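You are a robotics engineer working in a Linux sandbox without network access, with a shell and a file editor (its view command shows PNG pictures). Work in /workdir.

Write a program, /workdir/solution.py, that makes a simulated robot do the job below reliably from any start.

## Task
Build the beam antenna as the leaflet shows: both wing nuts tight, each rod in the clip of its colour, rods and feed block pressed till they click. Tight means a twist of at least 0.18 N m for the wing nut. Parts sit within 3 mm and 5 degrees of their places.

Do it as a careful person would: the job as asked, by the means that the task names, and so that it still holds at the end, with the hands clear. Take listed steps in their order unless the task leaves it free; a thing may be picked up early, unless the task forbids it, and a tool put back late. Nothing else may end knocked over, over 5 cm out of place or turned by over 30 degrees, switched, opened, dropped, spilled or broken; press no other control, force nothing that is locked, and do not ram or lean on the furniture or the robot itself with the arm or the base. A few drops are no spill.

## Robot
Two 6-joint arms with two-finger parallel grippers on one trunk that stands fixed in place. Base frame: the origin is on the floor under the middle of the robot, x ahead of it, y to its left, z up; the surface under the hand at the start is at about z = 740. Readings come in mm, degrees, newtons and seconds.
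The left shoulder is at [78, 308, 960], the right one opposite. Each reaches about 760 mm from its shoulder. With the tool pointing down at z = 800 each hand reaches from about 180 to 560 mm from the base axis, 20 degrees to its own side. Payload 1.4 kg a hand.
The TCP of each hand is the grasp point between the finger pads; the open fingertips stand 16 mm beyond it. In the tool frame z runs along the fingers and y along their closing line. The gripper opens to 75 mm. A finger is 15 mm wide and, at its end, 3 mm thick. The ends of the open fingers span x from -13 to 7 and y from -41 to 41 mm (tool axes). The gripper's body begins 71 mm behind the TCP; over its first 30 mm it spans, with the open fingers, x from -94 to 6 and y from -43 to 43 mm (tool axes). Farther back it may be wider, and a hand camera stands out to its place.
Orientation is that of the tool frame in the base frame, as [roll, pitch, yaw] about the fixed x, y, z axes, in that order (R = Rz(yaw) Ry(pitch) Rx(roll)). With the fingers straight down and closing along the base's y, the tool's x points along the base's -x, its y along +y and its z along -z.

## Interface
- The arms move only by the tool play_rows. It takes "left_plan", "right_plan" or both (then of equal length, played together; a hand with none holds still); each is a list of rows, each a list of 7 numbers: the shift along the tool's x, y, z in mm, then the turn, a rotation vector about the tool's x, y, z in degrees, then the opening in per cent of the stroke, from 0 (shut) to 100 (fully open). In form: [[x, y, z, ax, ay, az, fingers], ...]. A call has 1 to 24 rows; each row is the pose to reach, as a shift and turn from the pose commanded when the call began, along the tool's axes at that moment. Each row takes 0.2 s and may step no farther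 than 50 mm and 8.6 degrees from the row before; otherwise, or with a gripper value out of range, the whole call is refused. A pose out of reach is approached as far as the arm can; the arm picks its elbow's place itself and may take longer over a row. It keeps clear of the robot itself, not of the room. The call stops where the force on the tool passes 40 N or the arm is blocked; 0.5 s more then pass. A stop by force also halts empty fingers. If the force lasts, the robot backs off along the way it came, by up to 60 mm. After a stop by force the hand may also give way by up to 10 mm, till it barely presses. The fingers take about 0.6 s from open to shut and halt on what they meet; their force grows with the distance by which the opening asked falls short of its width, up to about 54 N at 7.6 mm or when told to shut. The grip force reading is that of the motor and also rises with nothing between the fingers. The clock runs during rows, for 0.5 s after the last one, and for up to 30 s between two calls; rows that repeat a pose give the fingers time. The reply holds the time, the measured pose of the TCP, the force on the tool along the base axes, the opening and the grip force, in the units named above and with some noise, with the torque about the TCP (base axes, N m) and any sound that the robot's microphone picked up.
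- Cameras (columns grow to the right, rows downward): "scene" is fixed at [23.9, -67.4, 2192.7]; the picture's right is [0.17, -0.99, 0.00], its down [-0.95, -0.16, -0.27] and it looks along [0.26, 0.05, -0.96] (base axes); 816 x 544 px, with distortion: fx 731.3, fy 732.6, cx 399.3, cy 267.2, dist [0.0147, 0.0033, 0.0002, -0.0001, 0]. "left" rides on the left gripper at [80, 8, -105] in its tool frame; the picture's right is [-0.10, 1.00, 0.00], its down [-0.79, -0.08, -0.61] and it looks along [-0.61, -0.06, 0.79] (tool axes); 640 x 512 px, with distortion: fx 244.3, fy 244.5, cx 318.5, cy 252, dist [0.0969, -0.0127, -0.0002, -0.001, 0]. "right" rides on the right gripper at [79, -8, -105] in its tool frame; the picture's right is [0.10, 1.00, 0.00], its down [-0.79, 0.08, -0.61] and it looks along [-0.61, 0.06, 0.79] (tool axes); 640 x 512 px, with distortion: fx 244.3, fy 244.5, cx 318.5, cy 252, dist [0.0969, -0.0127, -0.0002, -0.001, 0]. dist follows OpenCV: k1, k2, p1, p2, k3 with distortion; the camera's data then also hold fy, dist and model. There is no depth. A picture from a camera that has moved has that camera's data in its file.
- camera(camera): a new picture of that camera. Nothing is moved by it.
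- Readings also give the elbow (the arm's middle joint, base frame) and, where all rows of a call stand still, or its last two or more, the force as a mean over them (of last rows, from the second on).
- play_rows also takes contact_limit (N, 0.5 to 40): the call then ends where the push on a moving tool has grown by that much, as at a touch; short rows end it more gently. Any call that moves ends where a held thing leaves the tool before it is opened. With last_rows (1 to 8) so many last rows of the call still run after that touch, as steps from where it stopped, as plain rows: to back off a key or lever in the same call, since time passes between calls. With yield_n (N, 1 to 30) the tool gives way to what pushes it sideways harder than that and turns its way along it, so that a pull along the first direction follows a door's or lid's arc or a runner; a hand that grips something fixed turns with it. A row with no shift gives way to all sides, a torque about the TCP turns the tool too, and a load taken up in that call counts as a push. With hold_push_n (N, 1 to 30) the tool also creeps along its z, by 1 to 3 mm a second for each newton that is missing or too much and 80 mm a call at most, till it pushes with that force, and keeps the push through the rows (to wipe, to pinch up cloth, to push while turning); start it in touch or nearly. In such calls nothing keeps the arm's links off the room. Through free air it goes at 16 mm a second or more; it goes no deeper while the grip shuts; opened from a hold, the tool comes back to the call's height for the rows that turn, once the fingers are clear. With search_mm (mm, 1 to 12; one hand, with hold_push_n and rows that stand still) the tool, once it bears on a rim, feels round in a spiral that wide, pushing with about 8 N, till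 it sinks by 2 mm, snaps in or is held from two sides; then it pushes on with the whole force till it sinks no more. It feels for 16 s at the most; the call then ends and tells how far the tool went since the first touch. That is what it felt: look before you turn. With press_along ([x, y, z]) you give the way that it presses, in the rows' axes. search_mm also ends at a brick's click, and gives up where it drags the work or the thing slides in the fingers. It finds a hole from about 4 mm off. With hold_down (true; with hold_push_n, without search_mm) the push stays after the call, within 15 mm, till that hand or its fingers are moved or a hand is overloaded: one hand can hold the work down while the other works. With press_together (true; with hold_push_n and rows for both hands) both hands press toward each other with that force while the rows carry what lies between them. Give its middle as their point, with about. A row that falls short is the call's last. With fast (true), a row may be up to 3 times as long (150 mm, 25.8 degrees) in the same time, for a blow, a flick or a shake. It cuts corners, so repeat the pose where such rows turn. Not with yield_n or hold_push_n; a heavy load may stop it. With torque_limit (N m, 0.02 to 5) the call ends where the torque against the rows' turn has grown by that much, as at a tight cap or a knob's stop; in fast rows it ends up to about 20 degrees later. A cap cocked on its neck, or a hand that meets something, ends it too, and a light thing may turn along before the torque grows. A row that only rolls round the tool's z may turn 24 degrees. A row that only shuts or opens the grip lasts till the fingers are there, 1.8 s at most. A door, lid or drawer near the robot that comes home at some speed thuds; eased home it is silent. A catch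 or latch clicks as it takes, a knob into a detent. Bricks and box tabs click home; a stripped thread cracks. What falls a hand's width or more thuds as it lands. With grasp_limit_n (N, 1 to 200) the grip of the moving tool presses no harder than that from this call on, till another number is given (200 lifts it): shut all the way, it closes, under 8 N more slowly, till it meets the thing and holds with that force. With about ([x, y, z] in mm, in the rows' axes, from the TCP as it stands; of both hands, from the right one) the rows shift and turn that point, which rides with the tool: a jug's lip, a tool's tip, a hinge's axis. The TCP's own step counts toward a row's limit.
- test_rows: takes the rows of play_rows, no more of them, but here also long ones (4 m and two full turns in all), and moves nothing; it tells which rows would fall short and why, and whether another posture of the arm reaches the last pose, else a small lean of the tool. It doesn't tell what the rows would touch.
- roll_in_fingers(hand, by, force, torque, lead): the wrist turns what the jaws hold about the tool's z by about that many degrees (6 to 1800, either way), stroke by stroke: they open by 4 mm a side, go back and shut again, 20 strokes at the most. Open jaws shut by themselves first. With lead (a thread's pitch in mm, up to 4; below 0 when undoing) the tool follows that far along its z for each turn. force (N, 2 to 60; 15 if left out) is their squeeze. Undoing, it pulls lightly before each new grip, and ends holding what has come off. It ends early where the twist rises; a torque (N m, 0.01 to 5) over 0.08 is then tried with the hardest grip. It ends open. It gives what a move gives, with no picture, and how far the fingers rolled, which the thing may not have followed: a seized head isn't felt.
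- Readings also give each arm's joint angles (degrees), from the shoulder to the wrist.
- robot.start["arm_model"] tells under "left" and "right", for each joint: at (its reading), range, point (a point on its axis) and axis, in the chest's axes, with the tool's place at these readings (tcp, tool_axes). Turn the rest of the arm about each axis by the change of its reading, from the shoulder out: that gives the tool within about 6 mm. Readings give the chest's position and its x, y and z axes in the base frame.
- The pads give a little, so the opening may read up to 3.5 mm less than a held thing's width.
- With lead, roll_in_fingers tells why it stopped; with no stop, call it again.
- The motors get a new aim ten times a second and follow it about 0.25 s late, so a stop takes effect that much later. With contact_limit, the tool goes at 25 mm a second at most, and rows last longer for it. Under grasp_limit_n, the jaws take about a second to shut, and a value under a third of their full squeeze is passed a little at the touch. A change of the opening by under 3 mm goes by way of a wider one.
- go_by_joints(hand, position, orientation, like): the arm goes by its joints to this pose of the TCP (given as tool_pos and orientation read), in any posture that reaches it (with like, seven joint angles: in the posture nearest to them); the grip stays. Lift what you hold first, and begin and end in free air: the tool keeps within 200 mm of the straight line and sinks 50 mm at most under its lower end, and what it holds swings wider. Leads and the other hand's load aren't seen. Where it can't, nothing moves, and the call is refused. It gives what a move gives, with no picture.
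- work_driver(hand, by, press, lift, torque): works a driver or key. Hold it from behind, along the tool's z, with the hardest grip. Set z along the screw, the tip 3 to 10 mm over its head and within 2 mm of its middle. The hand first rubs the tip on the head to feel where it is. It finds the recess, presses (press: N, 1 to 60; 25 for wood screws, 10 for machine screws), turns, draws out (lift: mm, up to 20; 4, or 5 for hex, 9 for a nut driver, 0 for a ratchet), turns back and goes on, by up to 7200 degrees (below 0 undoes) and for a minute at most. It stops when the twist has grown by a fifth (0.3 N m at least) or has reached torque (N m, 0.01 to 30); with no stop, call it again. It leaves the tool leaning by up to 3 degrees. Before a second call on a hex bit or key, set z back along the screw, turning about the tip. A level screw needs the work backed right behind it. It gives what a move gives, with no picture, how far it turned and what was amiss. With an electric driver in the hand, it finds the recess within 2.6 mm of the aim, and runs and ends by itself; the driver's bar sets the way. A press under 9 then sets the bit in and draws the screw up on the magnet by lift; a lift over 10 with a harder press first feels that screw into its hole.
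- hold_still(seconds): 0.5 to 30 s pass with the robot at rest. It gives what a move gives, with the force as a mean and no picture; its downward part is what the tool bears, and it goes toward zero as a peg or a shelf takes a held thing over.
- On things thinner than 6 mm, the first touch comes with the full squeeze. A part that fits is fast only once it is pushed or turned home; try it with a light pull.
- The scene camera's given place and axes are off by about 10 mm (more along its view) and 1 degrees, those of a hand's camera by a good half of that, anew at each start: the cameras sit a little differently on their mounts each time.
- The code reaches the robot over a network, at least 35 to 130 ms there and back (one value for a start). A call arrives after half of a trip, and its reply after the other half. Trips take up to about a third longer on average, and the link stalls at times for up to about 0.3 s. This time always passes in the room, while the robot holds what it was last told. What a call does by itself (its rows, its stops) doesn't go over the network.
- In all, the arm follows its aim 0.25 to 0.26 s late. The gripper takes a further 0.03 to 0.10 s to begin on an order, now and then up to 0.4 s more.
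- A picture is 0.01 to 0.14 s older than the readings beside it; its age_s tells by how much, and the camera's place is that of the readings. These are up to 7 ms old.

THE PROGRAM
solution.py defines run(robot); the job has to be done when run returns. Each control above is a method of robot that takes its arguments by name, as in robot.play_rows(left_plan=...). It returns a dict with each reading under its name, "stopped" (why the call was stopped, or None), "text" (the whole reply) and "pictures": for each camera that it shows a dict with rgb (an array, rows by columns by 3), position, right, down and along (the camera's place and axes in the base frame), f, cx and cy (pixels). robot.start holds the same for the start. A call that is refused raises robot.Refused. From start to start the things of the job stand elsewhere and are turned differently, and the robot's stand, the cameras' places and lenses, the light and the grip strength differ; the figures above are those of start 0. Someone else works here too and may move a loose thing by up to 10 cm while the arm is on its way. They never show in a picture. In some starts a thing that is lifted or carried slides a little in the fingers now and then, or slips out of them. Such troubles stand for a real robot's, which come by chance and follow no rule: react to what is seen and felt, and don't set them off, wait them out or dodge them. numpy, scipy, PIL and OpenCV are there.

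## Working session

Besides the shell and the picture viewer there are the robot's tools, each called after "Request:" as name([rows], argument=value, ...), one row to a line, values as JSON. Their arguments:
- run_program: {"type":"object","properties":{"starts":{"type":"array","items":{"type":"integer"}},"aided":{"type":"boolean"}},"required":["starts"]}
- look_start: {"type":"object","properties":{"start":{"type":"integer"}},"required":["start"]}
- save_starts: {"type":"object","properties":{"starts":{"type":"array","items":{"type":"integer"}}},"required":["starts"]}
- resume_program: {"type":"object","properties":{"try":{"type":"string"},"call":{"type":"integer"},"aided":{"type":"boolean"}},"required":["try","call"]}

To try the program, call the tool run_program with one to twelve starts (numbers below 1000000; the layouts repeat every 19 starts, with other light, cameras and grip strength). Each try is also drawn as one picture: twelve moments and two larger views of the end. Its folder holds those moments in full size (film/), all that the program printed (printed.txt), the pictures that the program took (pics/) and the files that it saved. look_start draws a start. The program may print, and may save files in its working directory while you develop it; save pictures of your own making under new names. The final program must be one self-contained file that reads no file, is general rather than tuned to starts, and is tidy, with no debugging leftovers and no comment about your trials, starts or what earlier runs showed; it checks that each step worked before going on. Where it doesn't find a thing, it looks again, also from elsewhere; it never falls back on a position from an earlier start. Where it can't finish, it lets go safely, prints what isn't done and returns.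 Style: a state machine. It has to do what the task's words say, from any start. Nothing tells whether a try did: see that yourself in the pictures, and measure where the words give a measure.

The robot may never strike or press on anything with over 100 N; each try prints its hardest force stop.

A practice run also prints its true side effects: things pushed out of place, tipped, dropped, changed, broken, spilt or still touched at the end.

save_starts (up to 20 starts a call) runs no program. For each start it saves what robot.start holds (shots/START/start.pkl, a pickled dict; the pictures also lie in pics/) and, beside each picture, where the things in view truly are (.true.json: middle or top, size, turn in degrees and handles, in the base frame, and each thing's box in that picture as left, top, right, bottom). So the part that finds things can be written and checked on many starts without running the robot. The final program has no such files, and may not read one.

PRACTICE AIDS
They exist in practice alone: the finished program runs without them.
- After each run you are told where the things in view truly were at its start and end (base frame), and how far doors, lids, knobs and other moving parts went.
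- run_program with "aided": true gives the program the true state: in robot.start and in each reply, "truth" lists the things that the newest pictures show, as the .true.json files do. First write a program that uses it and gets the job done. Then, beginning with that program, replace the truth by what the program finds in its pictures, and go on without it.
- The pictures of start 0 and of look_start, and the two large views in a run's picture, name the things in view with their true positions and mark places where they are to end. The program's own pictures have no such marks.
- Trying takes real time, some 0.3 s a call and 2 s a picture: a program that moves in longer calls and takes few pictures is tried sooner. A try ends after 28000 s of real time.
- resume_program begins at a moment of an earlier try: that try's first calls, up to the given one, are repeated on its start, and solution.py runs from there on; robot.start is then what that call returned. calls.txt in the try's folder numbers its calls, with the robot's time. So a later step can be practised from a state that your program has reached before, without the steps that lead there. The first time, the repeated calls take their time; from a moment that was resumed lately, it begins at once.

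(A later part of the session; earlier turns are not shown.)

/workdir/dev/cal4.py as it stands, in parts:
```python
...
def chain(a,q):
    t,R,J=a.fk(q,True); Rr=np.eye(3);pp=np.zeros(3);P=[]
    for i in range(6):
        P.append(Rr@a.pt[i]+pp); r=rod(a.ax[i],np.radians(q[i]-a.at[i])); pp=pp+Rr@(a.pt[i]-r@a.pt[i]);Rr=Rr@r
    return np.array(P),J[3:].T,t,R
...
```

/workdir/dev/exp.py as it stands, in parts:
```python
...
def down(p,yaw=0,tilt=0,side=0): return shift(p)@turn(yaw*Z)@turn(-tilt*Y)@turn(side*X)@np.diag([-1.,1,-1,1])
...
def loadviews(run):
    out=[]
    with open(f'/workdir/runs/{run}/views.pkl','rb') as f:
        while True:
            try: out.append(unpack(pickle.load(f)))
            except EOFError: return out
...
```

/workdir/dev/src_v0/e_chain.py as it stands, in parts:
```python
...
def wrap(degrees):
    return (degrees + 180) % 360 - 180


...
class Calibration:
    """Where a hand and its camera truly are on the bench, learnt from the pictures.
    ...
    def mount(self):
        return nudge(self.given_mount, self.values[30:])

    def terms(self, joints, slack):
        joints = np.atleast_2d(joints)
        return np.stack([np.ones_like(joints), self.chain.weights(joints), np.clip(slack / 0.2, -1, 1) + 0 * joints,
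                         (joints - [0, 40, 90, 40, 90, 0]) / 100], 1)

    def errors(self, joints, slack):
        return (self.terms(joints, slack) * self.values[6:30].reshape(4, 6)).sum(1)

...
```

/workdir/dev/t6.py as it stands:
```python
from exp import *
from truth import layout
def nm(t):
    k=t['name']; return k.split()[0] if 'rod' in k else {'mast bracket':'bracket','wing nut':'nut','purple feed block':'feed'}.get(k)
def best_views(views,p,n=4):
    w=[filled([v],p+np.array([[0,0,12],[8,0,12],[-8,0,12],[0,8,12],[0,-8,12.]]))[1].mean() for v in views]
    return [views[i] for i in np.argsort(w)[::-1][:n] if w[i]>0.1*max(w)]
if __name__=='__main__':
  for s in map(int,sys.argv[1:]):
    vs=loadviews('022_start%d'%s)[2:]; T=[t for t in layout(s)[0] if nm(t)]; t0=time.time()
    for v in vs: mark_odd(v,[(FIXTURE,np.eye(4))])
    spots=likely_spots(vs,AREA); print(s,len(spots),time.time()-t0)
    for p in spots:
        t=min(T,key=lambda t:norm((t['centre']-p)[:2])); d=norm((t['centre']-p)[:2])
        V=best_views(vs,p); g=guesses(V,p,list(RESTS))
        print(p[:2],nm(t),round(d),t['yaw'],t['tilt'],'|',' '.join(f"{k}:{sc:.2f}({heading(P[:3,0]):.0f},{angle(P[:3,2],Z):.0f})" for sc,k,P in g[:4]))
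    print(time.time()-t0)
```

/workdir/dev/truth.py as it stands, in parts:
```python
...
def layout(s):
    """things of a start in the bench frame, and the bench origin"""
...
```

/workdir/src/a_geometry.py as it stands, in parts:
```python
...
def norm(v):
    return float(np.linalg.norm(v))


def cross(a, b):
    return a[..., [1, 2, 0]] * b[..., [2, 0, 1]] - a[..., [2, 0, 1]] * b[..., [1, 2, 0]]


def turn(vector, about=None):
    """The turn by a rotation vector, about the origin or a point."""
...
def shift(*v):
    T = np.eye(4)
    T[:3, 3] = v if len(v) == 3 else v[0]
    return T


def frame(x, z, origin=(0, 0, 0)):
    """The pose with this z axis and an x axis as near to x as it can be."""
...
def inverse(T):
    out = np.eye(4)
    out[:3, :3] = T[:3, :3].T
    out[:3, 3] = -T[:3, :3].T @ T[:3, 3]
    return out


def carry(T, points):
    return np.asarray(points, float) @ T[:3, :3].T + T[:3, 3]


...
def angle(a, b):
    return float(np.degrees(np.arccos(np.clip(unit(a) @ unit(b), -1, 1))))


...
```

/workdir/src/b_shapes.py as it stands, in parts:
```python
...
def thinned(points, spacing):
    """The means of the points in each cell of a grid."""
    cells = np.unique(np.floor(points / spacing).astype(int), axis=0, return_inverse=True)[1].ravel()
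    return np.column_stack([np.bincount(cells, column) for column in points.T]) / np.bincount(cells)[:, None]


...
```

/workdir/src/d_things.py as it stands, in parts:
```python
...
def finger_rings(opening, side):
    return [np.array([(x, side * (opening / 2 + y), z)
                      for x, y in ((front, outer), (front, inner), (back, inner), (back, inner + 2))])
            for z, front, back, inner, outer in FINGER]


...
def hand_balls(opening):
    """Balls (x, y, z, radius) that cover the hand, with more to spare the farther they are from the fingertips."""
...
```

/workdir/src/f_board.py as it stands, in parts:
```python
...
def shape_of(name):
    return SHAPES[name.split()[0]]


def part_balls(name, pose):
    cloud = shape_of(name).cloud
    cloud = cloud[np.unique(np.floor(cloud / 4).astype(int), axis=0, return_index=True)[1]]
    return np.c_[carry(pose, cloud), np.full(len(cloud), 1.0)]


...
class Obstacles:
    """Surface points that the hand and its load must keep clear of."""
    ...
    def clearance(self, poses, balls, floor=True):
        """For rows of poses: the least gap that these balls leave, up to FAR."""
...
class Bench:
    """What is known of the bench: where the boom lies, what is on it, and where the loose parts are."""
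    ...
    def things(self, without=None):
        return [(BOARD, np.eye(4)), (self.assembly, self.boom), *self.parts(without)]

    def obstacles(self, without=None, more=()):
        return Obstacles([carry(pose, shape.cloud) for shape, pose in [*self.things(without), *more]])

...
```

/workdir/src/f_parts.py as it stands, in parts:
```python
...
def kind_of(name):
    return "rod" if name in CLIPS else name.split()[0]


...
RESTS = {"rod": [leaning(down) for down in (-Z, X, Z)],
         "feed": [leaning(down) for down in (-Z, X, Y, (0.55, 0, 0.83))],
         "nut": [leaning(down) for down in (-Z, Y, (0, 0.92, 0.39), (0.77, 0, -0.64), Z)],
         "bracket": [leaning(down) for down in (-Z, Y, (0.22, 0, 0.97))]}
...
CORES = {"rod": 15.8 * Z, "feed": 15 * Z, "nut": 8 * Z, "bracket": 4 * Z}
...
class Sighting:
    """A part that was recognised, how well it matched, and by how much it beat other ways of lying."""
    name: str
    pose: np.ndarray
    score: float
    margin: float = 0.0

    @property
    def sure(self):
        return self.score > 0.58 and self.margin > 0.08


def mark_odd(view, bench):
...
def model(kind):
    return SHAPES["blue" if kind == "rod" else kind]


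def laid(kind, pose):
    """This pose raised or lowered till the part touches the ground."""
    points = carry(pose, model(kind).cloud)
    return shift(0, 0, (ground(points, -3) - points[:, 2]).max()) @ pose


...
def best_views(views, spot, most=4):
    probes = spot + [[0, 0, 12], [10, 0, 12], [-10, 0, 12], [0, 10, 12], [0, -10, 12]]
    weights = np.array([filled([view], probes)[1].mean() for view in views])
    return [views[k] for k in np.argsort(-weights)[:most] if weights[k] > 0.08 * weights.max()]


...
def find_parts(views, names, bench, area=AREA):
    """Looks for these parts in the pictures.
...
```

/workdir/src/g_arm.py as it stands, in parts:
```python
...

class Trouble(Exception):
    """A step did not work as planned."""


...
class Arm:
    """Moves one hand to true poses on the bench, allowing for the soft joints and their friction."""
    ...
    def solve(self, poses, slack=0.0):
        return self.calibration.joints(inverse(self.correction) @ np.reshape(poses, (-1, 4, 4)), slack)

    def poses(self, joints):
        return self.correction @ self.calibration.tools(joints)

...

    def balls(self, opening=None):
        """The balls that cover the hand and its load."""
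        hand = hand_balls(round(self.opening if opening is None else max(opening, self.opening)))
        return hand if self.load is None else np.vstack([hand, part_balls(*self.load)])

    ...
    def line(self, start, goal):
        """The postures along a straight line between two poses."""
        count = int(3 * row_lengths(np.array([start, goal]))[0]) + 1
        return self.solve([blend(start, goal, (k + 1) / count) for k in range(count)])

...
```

```bash
cd /workdir; python - <<'E'
p='/workdir/src/f_parts.py'; s=open(p).read()
s=s.replace("probes = spot + [[0, 0, 12], [10, 0, 12], [-10, 0, 12], [0, 10, 12], [0, -10, 12]]","probes = spot + np.array(list(itertools.product((-18, -6, 6, 18), (-18, -6, 6, 18), [12])))")
open(p,'w').write(s)
E
cat > src/h_route.py <<'E'


# ---------------------------------------------------------------------------- grips and routes

ORDER = ["bracket", "nut 1", "nut 2", "black", "white", "feed", "brown", "red", "orange", "yellow", "green", "blue"]
NUT_SEAT, SOCKET_FLOOR = 791.0, 24.6
GRIP_ANGLES = wrap(np.arange(0, 360, 10))
SPARE_OPENING = 12.0


def seats(name, stud=None):
    """The poses in the boom's frame in which a part is in its place; for a nut, set on its stud."""
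    if kind_of(name) == "nut":
        return np.array([shift(0, STUDS[int(name[-1]) - 1], STUD_TOP) @ turn(yaw * Z) for yaw in range(0, 360, 15)])
    y, z = {"bracket": (np.mean(STUDS), 0), "feed": (CLIPS["white"], SOCKET_FLOOR)}.get(name) or (CLIPS[name], 0)
    return np.array([shift(0, y, BOOM_TOP + z) @ turn(yaw * Z) for yaw in (90, -90)])


@dataclasses.dataclass
class Grip:
    """A way to hold a part, which may be turned about the closing line."""
    closing: np.ndarray
    point: tuple
    in_tool: tuple
    width: float
    floor: float
    angles: tuple
    risk: float = 0.0
    mounting_risk: float = 0.0
    lean: int = 0

    def pose(self, degrees, side=1):
        """The tool's pose in the part's frame, with the fingertips kept above the floor height."""
        along = turn(degrees * self.closing)[:3, :3] @ -Z
        T = frame(cross(side * self.closing, along), along, self.point) @ shift(-np.array(self.in_tool, float))
        lowest = carry(T, np.vstack(finger_rings(self.width, 1)[:2]))[:, 2].min()
        return T @ shift(0, 0, -max(0, self.floor - lowest) / -along[2]) if abs(degrees) <= 55 else T


ANY = (0, 180)
GRIPS = {
    "rod": [Grip(X, (0, 0, 15.8), (0, 0, 10), 20, 9.5, (0, 50, 130, 180)),
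            Grip(Y, (0, 0, 15.8), (11, 0, 11), 28, 4, ANY, 0.3, 0.9, 1),
            Grip(Y, (0, 0, 15.8), (1, 0, 20.3), 28, 0, ANY, 0.6, 0.9, 1),
            Grip(Y, (0, 0, 15.8), (-10, 0, 16), 28, 0, ANY, 0.6, 0.9, 1)],
    "feed": [Grip(X, (0, 0, 15), (0, 0, 11), 20, 8.5, ANY, 0, 0, 1),
             Grip(Y, (0, 0, 15), (0, 0, 12), 30, 8.5, ANY, 0.05, 0.05, 1)],
    "nut": [Grip(X, (0, 0, 15), (0, 0, 12), 31.6, 9, ANY, 0, 0, 2),
            Grip(Y, (0, 0, 6), (0.5, 0, 13), 12, 2.2, (0, 50, 130, 180), 0.3, 0.3)],
    "bracket": [Grip(X, (0, 0, 9), (0, 0, 12), 18.5, 5.2, (0, 50)),
                Grip(Y, (0, 0, 6), (0, 0, 11), 35.8, 1.7, ANY, 0.2, 0.2, 2)]}


class Grasps:
    """All grasps of one kind of part, and what each costs at each place where the part may be put down."""

    def __init__(self, kind, arms):
        self.arms, self.shape = arms, model(kind)
        rows = list(itertools.product(GRIPS[kind], (1, -1), GRIP_ANGLES))
        self.grips, self.angles = [grip for grip, _, _ in rows], np.array([a for _, _, a in rows])
        self.poses = np.array([grip.pose(a, side) for grip, side, a in rows])
        self.widths = np.array([grip.width for grip in self.grips])
        longest = Obstacles([SHAPES["black" if kind == "rod" else kind].cloud])
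        self.risks = np.array([
            grip.risk if np.searchsorted(grip.angles, abs(a) + 0.5 * np.sign(90.5 - abs(a)) * (1 if a == 0 else -1 + 2 * (abs(a) > 90) * (abs(a) == 180))) % 2
            and longest.clearance(T, hand_balls(round(grip.width + 6)), False)[0] > -0.5 else np.inf
            for (grip, _, a), T in zip(rows, self.poses)])
        lying = [laid(kind, turn(yaw * Z) @ rest @ shift(-CORES[kind]))
                 for k, rest in enumerate(RESTS[kind][:1 if kind == "bracket" else 2])
                 for yaw in range(0, 360 if k else 180, 15)]
        self.places = np.array([shift(x, y, 0) @ T for x in (-165, -130, -95, -60, 60, 100)
                                for y in np.linspace(-280, 280, 9) for T in lying])
        self.table = None

    def reach(self, poses):
        """For each arm, pose of the part and grasp: a cost that grows as the joints near their limits."""
        tools = poses[:, None] @ self.poses
        tilt = np.degrees(np.arccos(np.clip(-tools[..., 2, 2], -1, 1)))
        costs = np.full((len(self.arms), *tilt.shape), np.inf, np.float32)
        for cost, arm in zip(costs, self.arms):
            usable = (tilt < 56) & np.isfinite(self.risks)
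            cost[usable] = arm.strain(tools[usable]) + (tilt[usable] / 70) ** 2
        return costs + self.risks.astype(np.float32)

    def staging(self):
        if self.table is None:
            self.table = np.concatenate([self.reach(some) for some in np.array_split(self.places, 18)], axis=1)
            body = hand_balls(40)[hand_balls(40)[:, 3] > 11]
            tools = self.places[:len(self.places) // 54, None] @ self.poses
            lowest = (tools[..., 2, :3] @ body[:, :3].T + tools[..., 2, 3:] - body[:, 3]).min(-1)
            self.table[:, np.tile(lowest < MAT + 1, (54, 1))] = np.inf
        return self.table

    def crowding(self, pose, wanted, obstacles, path):
        """A cost for each wanted grasp of the part at this pose that grows as the hand comes near other things."""
        costs = np.full(len(self.poses), np.inf, np.float32)
        for width in np.unique(self.widths[wanted]):
            some = wanted & (self.widths == width)
            costs[some] = tightness(pose @ self.poses[some], width, obstacles, path)
        return costs

    def leaned(self, costs):
        """The costs of putting the part down, given that it may be let go leaning a little."""
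        families = costs.reshape(*costs.shape[:-1], -1, len(GRIP_ANGLES))
        limits = np.array([grip.lean for grip in self.grips[::len(GRIP_ANGLES)]])[:, None]
        options = [np.roll(families, step, -1) + np.where(abs(step) <= limits, 0.35 * abs(step), np.inf).astype(np.float32)
                   for step in range(-limits.max(), limits.max() + 1)]
        return np.min(options, axis=0).reshape(costs.shape)


def tightness(tools, width, obstacles, rises):
    """A cost for tool poses, and the ways to and from them, that grows as the hand comes near other things."""
    balls = hand_balls(round(width + SPARE_OPENING))
    tips, rest = balls[balls[:, 2] > 0], balls[balls[:, 2] <= 0]
    gaps = np.minimum(obstacles.clearance(tools, tips) + 2, obstacles.clearance(tools, rest))
    for moved in (tools @ shift(0, 0, -14), tools @ shift(0, 0, -BACK_OFF), *(shift(0, 0, z) @ tools for z in rises)):
        if (free := gaps > 1).any():
            gaps[free] = np.minimum(gaps[free], obstacles.clearance(moved[free], balls))
    return np.where(gaps > 1.5, 0.15 * np.maximum(0, 6 - gaps), np.inf)


class Route:
    """The cheapest way to get one part to its place, if need be by putting it down and gripping it anew."""

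    HOP = 1.0

    def __init__(self, grasps, bench, name, coming=()):
        self.grasps, self.name, self.shape = grasps, name, shape_of(name)
        self.now = bench.obstacles(name)
        self.later = bench.obstacles(name, [(shape_of(key), bench.boom @ seats(key)[0]) for key in coming])
        self.seats, self.balls = bench.boom @ seats(name), part_balls(name, np.eye(4))
        costs = grasps.reach(self.seats)
        if kind_of(name) == "nut":
            costs = np.maximum.reduce([np.roll(costs, k, 1) for k in range(5)])
        for k, seat in enumerate(self.seats):
            wanted = np.isfinite(costs[:, k]).any(0) & (abs(grasps.angles) <= 50)
            costs[:, k] += grasps.crowding(seat, wanted, self.later, (14, RISE))
        self.finish = costs.min(1) + [grip.mounting_risk for grip in grasps.grips]
        self.places = None

    def gripping(self, pose, obstacles):
        """For each arm and grasp, the cost of picking the part up where it lies."""
        costs = self.grasps.reach(pose[None])[:, 0]
        gaps = obstacles.clearance([shift(0, 0, z) @ pose for z in (0, 9, 18, RISE)], self.balls, False)
        if gaps[1:].min() < min(gaps[0] - 0.5, 1):
            return costs + np.inf
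        return costs + self.grasps.crowding(pose, np.isfinite(costs).any(0), obstacles, (RISE,))

    def stage(self):
        """Finds the free places for putting the part down."""
        if self.places is None:
            places, table = self.grasps.places, self.grasps.staging()
            balls = np.c_[thinned(self.shape.cloud, 14), np.full(len(thinned(self.shape.cloud, 14)), 5.0)]
            gaps = np.min([self.later.clearance(shift(0, 0, z) @ places, balls, False) for z in (0, 22)], axis=0)
            free = (gaps > 5) & np.isfinite(table).any((0, 2))
            self.places, self.checked = places[free], np.zeros(free.sum(), bool)
            self.table = table[:, free] + (0.01 * (Obstacles.FAR - gaps[free]))[:, None].astype(np.float32)

    def values(self):
        """What remains to be done from each place, and from each arm and grasp by way of a put-down."""
        putting, holding = self.grasps.leaned(self.table), self.finish
        for _ in range(3):
            lying = (self.table + holding[:, None].astype(np.float32)).min((0, 2), initial=np.inf) + self.HOP
            onward = (putting + lying[:, None]).min(1, initial=np.inf)
            holding = np.minimum(self.finish, onward)
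        return lying, onward, putting

    def check(self, place):
        """Adds the cost of crowding at a place; tells whether that had been done before."""
        if self.checked[place]:
            return True
        wanted = np.isfinite(self.table[:, place]).any(0)
        self.table[:, place] += self.grasps.crowding(self.places[place], wanted, self.later, (RISE,))
        self.checked[place] = True
        return False

    def holds_good(self, place, lying, onward, putting):
        """Whether all places on the way on from this one have been checked."""
        for _ in range(3):
            if not self.check(place):
                return False
            costs = self.table[:, place] + np.minimum(self.finish, onward)
            arm, grasp = np.unravel_index(costs.argmin(), costs.shape)
            if self.finish[arm, grasp] <= onward[arm, grasp]:
                break
            place = (putting[arm, :, grasp] + lying).argmin()
        return True

    def first_grasp(self, pose, mounting=True, obstacles=None):
        """The cost of the best route from where the part lies, with its first arm and grasp."""
        start = self.gripping(pose, obstacles or self.now)
        costs = start + (self.finish if mounting else np.inf)
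        if np.isfinite(start).any() and costs.min() > start.min() + self.HOP + 0.4:
            self.stage()
            for _ in range(120 if len(self.places) else 0):
                lying, onward, putting = self.values()
                round_about = start + onward
                arm, grasp = np.unravel_index(round_about.argmin(), start.shape)
                if round_about.min() >= costs.min():
                    break
                if self.holds_good((putting[arm, :, grasp] + lying).argmin(), lying, onward, putting):
                    costs = np.minimum(costs, round_about)
                    break
        arm, grasp = np.unravel_index(costs.argmin(), costs.shape)
        return float(costs.min()), self.grasps.arms[arm], grasp
E
python - <<'E'
p='/workdir/src/h_route.py'; s=open(p).read()
a=s.index("        self.risks = np.array(["); b=s.index("        lying = [laid")
s=s[:a]+'''        self.risks = np.array([
            grip.risk if any(low <= abs(a) <= high for low, high in grip.angles)
            and longest.clearance(T, hand_balls(round(grip.width + 6)), False)[0] > -0.5 else np.inf
            for (grip, _, a), T in zip(rows, self.poses)])
'''+s[b:]
s=s.replace("ANY = (0, 180)","ANY, UPRIGHT, UP_OR_DOWN = [(0, 180)], [(0, 50)], [(0, 50), (130, 180)]").replace("(0, 50, 130, 180)","UP_OR_DOWN").replace("5.2, (0, 50))","5.2, UPRIGHT)").replace("angles: tuple","angles: list")
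open(p,'w').write(s)
p='/workdir/src/g_arm.py'; s=open(p).read()
s=s.replace('''    def balls(self''','''    def strain(self, tools):
        """A cost for rows of tool poses, and the ways to and from them, that grows as the joints near their limits."""
        back, room = inverse(self.calibration.stand), np.full(len(tools), np.inf)
        for moved in (tools, tools @ shift(0, 0, -BACK_OFF), shift(0, 0, RISE) @ tools):
            if (near := room > 0).any():
                joints = self.chain.solve(back @ moved[near]) - self.calibration.usual_errors
                room[near] = np.minimum(room[near], self.chain.room(joints) + (0 if moved is tools else 2))
        return np.where(room > 4, (np.maximum(0, 16 - room) / 14) ** 2, np.inf)

    def balls(self''')
s=s.replace('''

class Trouble(''','''
BACK_OFF, RISE = 32.0, 26.0


class Trouble(''')
open(p,'w').write(s)
p='/workdir/src/e_chain.py'; s=open(p).read()
s=s.replace('''    def terms(self''','''    @property
    def usual_errors(self):
        return self.errors(np.array([0, 60, 80, 40, 90, 0.0]), 0)[0]

    def terms(self''')
open(p,'w').write(s)
E
cd dev; cat > t14.py <<'E'
from t6 import *
class Fake:
    def __init__(s,k): s.start=pickle.load(open(f'/workdir/shots/{k}/start.pkl','rb'))
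def setup(s):
    T,b=layout(s); bench=Bench(); R=Fake(s); arms=[Arm(R,h,bench) for h in('left','right')]
    for a in arms: a.calibration=Calibration(a.chain,shift(-b),a.mount)
    f=f'/workdir/dev/found{s}.pkl'
    if os.path.exists(f'/workdir/runs/022_start{s}') and not os.path.exists(f):
        vs=loadviews('022_start%d'%s)[2:]
        for v in vs: v.odd=None
        pickle.dump({n:r.pose for n,r in find_parts(vs,ORDER,Bench())[0].items() if r.score>.55},open(f,'wb'))
    F=pickle.load(open(f,'rb')) if os.path.exists(f) else {}
    k=0
    for t in T:
        n=nm(t)
        if not n: continue
        P=shift(t['centre'])@turn(t['yaw']*Z)@shift(-shape_of(n).middle)
        if t['tilt']>3:
            c=[Q for m,Q in F.items() if m.split()[0]==n and norm(carry(Q,shape_of(n).middle)-t['centre'])<4 and abs(angle(Q[:3,2],Z)-t['tilt'])<9]
            P=c[0] if c else laid(kind_of(n),P@turn(t['tilt']*Y,shape_of(n).middle))
        if n=='nut': k+=1; n=f'nut {k}'
        bench.loose[n]=P
    return bench,arms
if __name__=='__main__':
  for s in map(int,sys.argv[1:]):
    bench,arms=setup(s); t0=time.time(); G={k:Grasps(k,arms) for k in RESTS}; out=[]
    for n in ORDER:
        r=Route(G[kind_of(n)],bench,n); c,a,g=r.first_grasp(bench.loose[n]); gr=G[kind_of(n)]
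        why=''
        if not np.isfinite(c): why='!'+('R' if not np.isfinite(gr.reach(bench.loose[n][None])).any() else 'G' if not np.isfinite(r.gripping(bench.loose[n],r.now)).any() else 'M' if not np.isfinite(r.finish).any() else 'P')
        out.append(f"{n[:3]}:{c:.1f}{a.side[0]}{g//72}/{gr.angles[g]}{why}"+('' if r.places is None else f"[{r.checked.sum()}]"))
        bench.mount(n,seats(n)[0]@shift(0,0,-6.2*('nut' in n)))
    print(s,round(time.time()-t0),*out,flush=True)
E
python t14.py 0 1 2 3 4 5 6 7 8 9 > ../v/a.txt 2>&1 & cd /workdir/dev; python t14.py 10 11 12 13 14 15 16 17 18 > ../v/b.txt 2>&1; wait; cat ../v/a.txt ../v/b.txt
```

```text
0 2 bra:0.0l0/0 nut:0.2l0/-20 nut:0.4l0/-30 bla:0.0l0/10 whi:0.2r0/-20 fee:0.2r0/-20 bro:0.4l0/-10 red:0.6r0/10 ora:0.4l0/-30 yel:1.7r1/20 gre:1.1l0/10[1] blu:0.0r0/0
1 2 bra:0.4l0/-30 nut:1.4l1/-20 nut:0.7r0/40 bla:1.3l0/30 whi:0.5r0/-20 fee:0.9r1/-40 bro:infl0/0!G red:2.9r1/-50[21] ora:1.2l0/0[1] yel:0.0r0/-10 gre:1.1l0/0[1] blu:1.7r1/20
2 3 bra:0.2r0/20 nut:1.3r0/10[1] nut:0.2r0/-20 bla:0.7r0/40 whi:0.0r0/-10 fee:infl0/0!P[120] bro:2.0l0/-10[1] red:0.0r0/0 ora:infl0/0!G yel:infl0/0!G gre:0.2r0/-20 blu:0.0r0/0
3 2 bra:0.0l0/0 nut:1.0r0/0[1] nut:0.0l0/0 bla:0.0l0/-10 whi:0.7r0/-40 fee:0.2r0/10 bro:0.6l0/20 red:0.3r0/-30 ora:0.3r0/20 yel:0.0r0/0 gre:1.0l0/0[1] blu:0.0r0/0
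4 2 bra:0.2l0/20 nut:infl0/0!G nut:0.2l0/20 bla:0.2l0/-20 whi:0.7r0/-40 fee:0.7r0/-40 bro:2.6l0/30[2] red:0.4r0/30 ora:1.8l1/0[1] yel:2.2r1/40[0] gre:1.5l0/20[2] blu:1.3r0/-40
5 2 bra:0.0l0/0 nut:1.0r0/0[1] nut:0.0l0/0 bla:0.5l0/0 whi:0.4r0/30 fee:1.0r0/0[1] bro:0.4l0/-10 red:0.0r0/-10 ora:0.2l0/20 yel:0.7r0/50 gre:1.0l0/0[1] blu:0.0r0/0
6 5 bra:0.2l0/-20 nut:0.9l0/-30 nut:0.6l0/10 bla:0.0l0/0 whi:0.0l0/0 fee:0.2l1/0 bro:0.7l0/40 red:4.9r2/-110[50] ora:6.6l3/-140[113] yel:0.8r0/-40 gre:0.2l0/-20 blu:0.2r0/20
7 4 bra:0.0l0/0 nut:0.2l0/0 nut:0.4l0/0 bla:4.1l1/-90[25] whi:0.2l0/20 fee:0.2r0/20 bro:4.6l1/-110[55] red:0.0r0/-10 ora:0.4r0/-30 yel:1.7r1/20 gre:1.0l0/0[1] blu:0.0r0/0
8 3 bra:0.0l0/0 nut:0.4r0/-30 nut:1.2l1/-10 bla:0.3l0/-20 whi:1.9r1/20 fee:0.0r0/10 bro:0.7l0/40 red:1.9r1/30 ora:0.2r0/20 yel:0.0r0/0 gre:2.6r1/-50[0] blu:4.1r1/-90[74]
9 4 bra:0.0l0/0 nut:infl0/0!G nut:0.0l0/0 bla:4.1l1/-90[57] whi:0.7r0/40 fee:1.1r1/-40 bro:1.1l0/-40 red:1.9r1/30 ora:2.8r1/-50[24] yel:0.0r0/-10 gre:1.7l0/20[2] blu:infl0/0!G
10 4 bra:0.1l0/-10 nut:infl0/0!G nut:0.4l0/30 bla:0.0l0/0 whi:4.6r1/-120[41] fee:1.0r0/0[1] bro:4.4l3/-60[19] red:0.5r0/-40 ora:0.2l0/20 yel:3.9r1/-90[2] gre:0.9l0/-40 blu:0.0r0/0
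11 2 bra:0.0l0/0 nut:0.7r0/40 nut:infl0/0!G bla:0.0l0/-10 whi:0.0r0/-10 fee:0.3r0/20 bro:0.6l0/-20 red:0.0r0/0 ora:0.7r0/40 yel:0.7r0/40 gre:1.0l0/-10[1] blu:0.0r0/0
12 1 bra:0.4r0/-30 nut:0.1l0/-10 nut:infl0/0!G bla:infl0/0!G whi:0.1r0/10 fee:0.2r0/-20 bro:0.8l0/-40 red:0.7r0/-40 ora:0.4r0/-30 yel:0.4r0/30 gre:1.7r0/-50 blu:0.0r0/0
13 2 bra:0.0l0/-10 nut:0.2l0/20 nut:2.0r0/40[1] bla:0.2l0/20 whi:1.2r0/0[1] fee:0.2l0/20 bro:infl0/0!G red:0.7r0/-40 ora:0.4l0/-30 yel:2.3r1/-40[0] gre:1.8l1/10[1] blu:0.2r0/-20
14 1 bra:0.2l0/-20 nut:0.2l0/-20 nut:0.2l0/20 bla:0.2l0/-20 whi:0.7r0/40 fee:1.5r0/-40 bro:2.9l1/-40[2] red:0.4r0/-30 ora:0.7r0/40 yel:0.2r0/20 gre:0.2r0/-20 blu:infl0/0!G
15 2 bra:0.3l0/10 nut:1.5l1/-30 nut:1.2l0/50 bla:0.0l0/10 whi:0.4r0/-30 fee:0.4r0/30 bro:1.9l1/-30 red:0.2r0/20 ora:0.7l0/40 yel:infl0/0!G gre:2.8l1/-50[1] blu:0.0r0/0
16 2 bra:0.7l0/40 nut:1.5r0/-20[1] nut:infl0/0!G bla:1.3l0/30 whi:0.4r0/-30 fee:0.4r0/30 bro:infl0/0!G red:0.4r0/-30 ora:infl0/0!G yel:0.0r0/-10 gre:1.1l0/0[1] blu:0.4r0/-10
17 2 bra:0.1l0/-20 nut:0.0l0/10 nut:0.2l0/-20 bla:0.4l0/-30 whi:0.1r0/-10 fee:infl0/0!G bro:3.6l2/30[1] red:1.7r1/-20 ora:0.6r0/-30 yel:0.0r0/-10 gre:1.4l0/30[1] blu:3.7r3/-40[1]
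18 3 bra:0.2l0/-20 nut:2.2r1/-20[100] nut:1.3l1/-20 bla:0.2l0/-20 whi:2.3r1/-30[1] fee:0.4l0/-30 bro:0.7l0/40 red:0.4r0/30 ora:1.2l0/0[1] yel:0.2r0/20 gre:infl0/0!G blu:0.0r0/10
```

```bash
cd /workdir; wc -l src/*.py dev/*.py | tail -60
```

```text
    99 src/a_geometry.py
   150 src/b_shapes.py
   182 src/c_views.py
   147 src/d_things.py
   174 src/e_chain.py
   172 src/f_board.py
   294 src/f_parts.py
   269 src/g_arm.py
   205 src/h_route.py
    18 dev/an1.py
    52 dev/ba.py
    45 dev/ba2.py
    77 dev/ba3.py
    63 dev/ba4.py
    19 dev/ba5.py
    36 dev/base.py
    14 dev/cal1.py
    46 dev/cal2.py
    27 dev/cal3.py
    38 dev/cal4.py
    33 dev/e1.py
    31 dev/e10.py
    25 dev/e11.py
    15 dev/e2.py
    35 dev/e3.py
    42 dev/e4.py
    14 dev/e5.py
    23 dev/e6.py
    15 dev/e7.py
    31 dev/e8.py
    26 dev/e9.py
    80 dev/exp.py
    40 dev/explore1.py
    36 dev/explore2.py
    21 dev/explore3.py
    17 dev/jl.py
    35 dev/kin.py
    27 dev/load.py
    11 dev/mont.py
    10 dev/show.py
    24 dev/t1.py
     9 dev/t10.py
    12 dev/t11.py
    19 dev/t12.py
     9 dev/t13.py
    33 dev/t14.py
     8 dev/t2.py
     5 dev/t3.py
     8 dev/t4.py
    42 dev/t5.py
    17 dev/t6.py
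    13 dev/t7.py
    13 dev/t8.py
    13 dev/t9.py
    10 dev/truth.py
  2929 total
```

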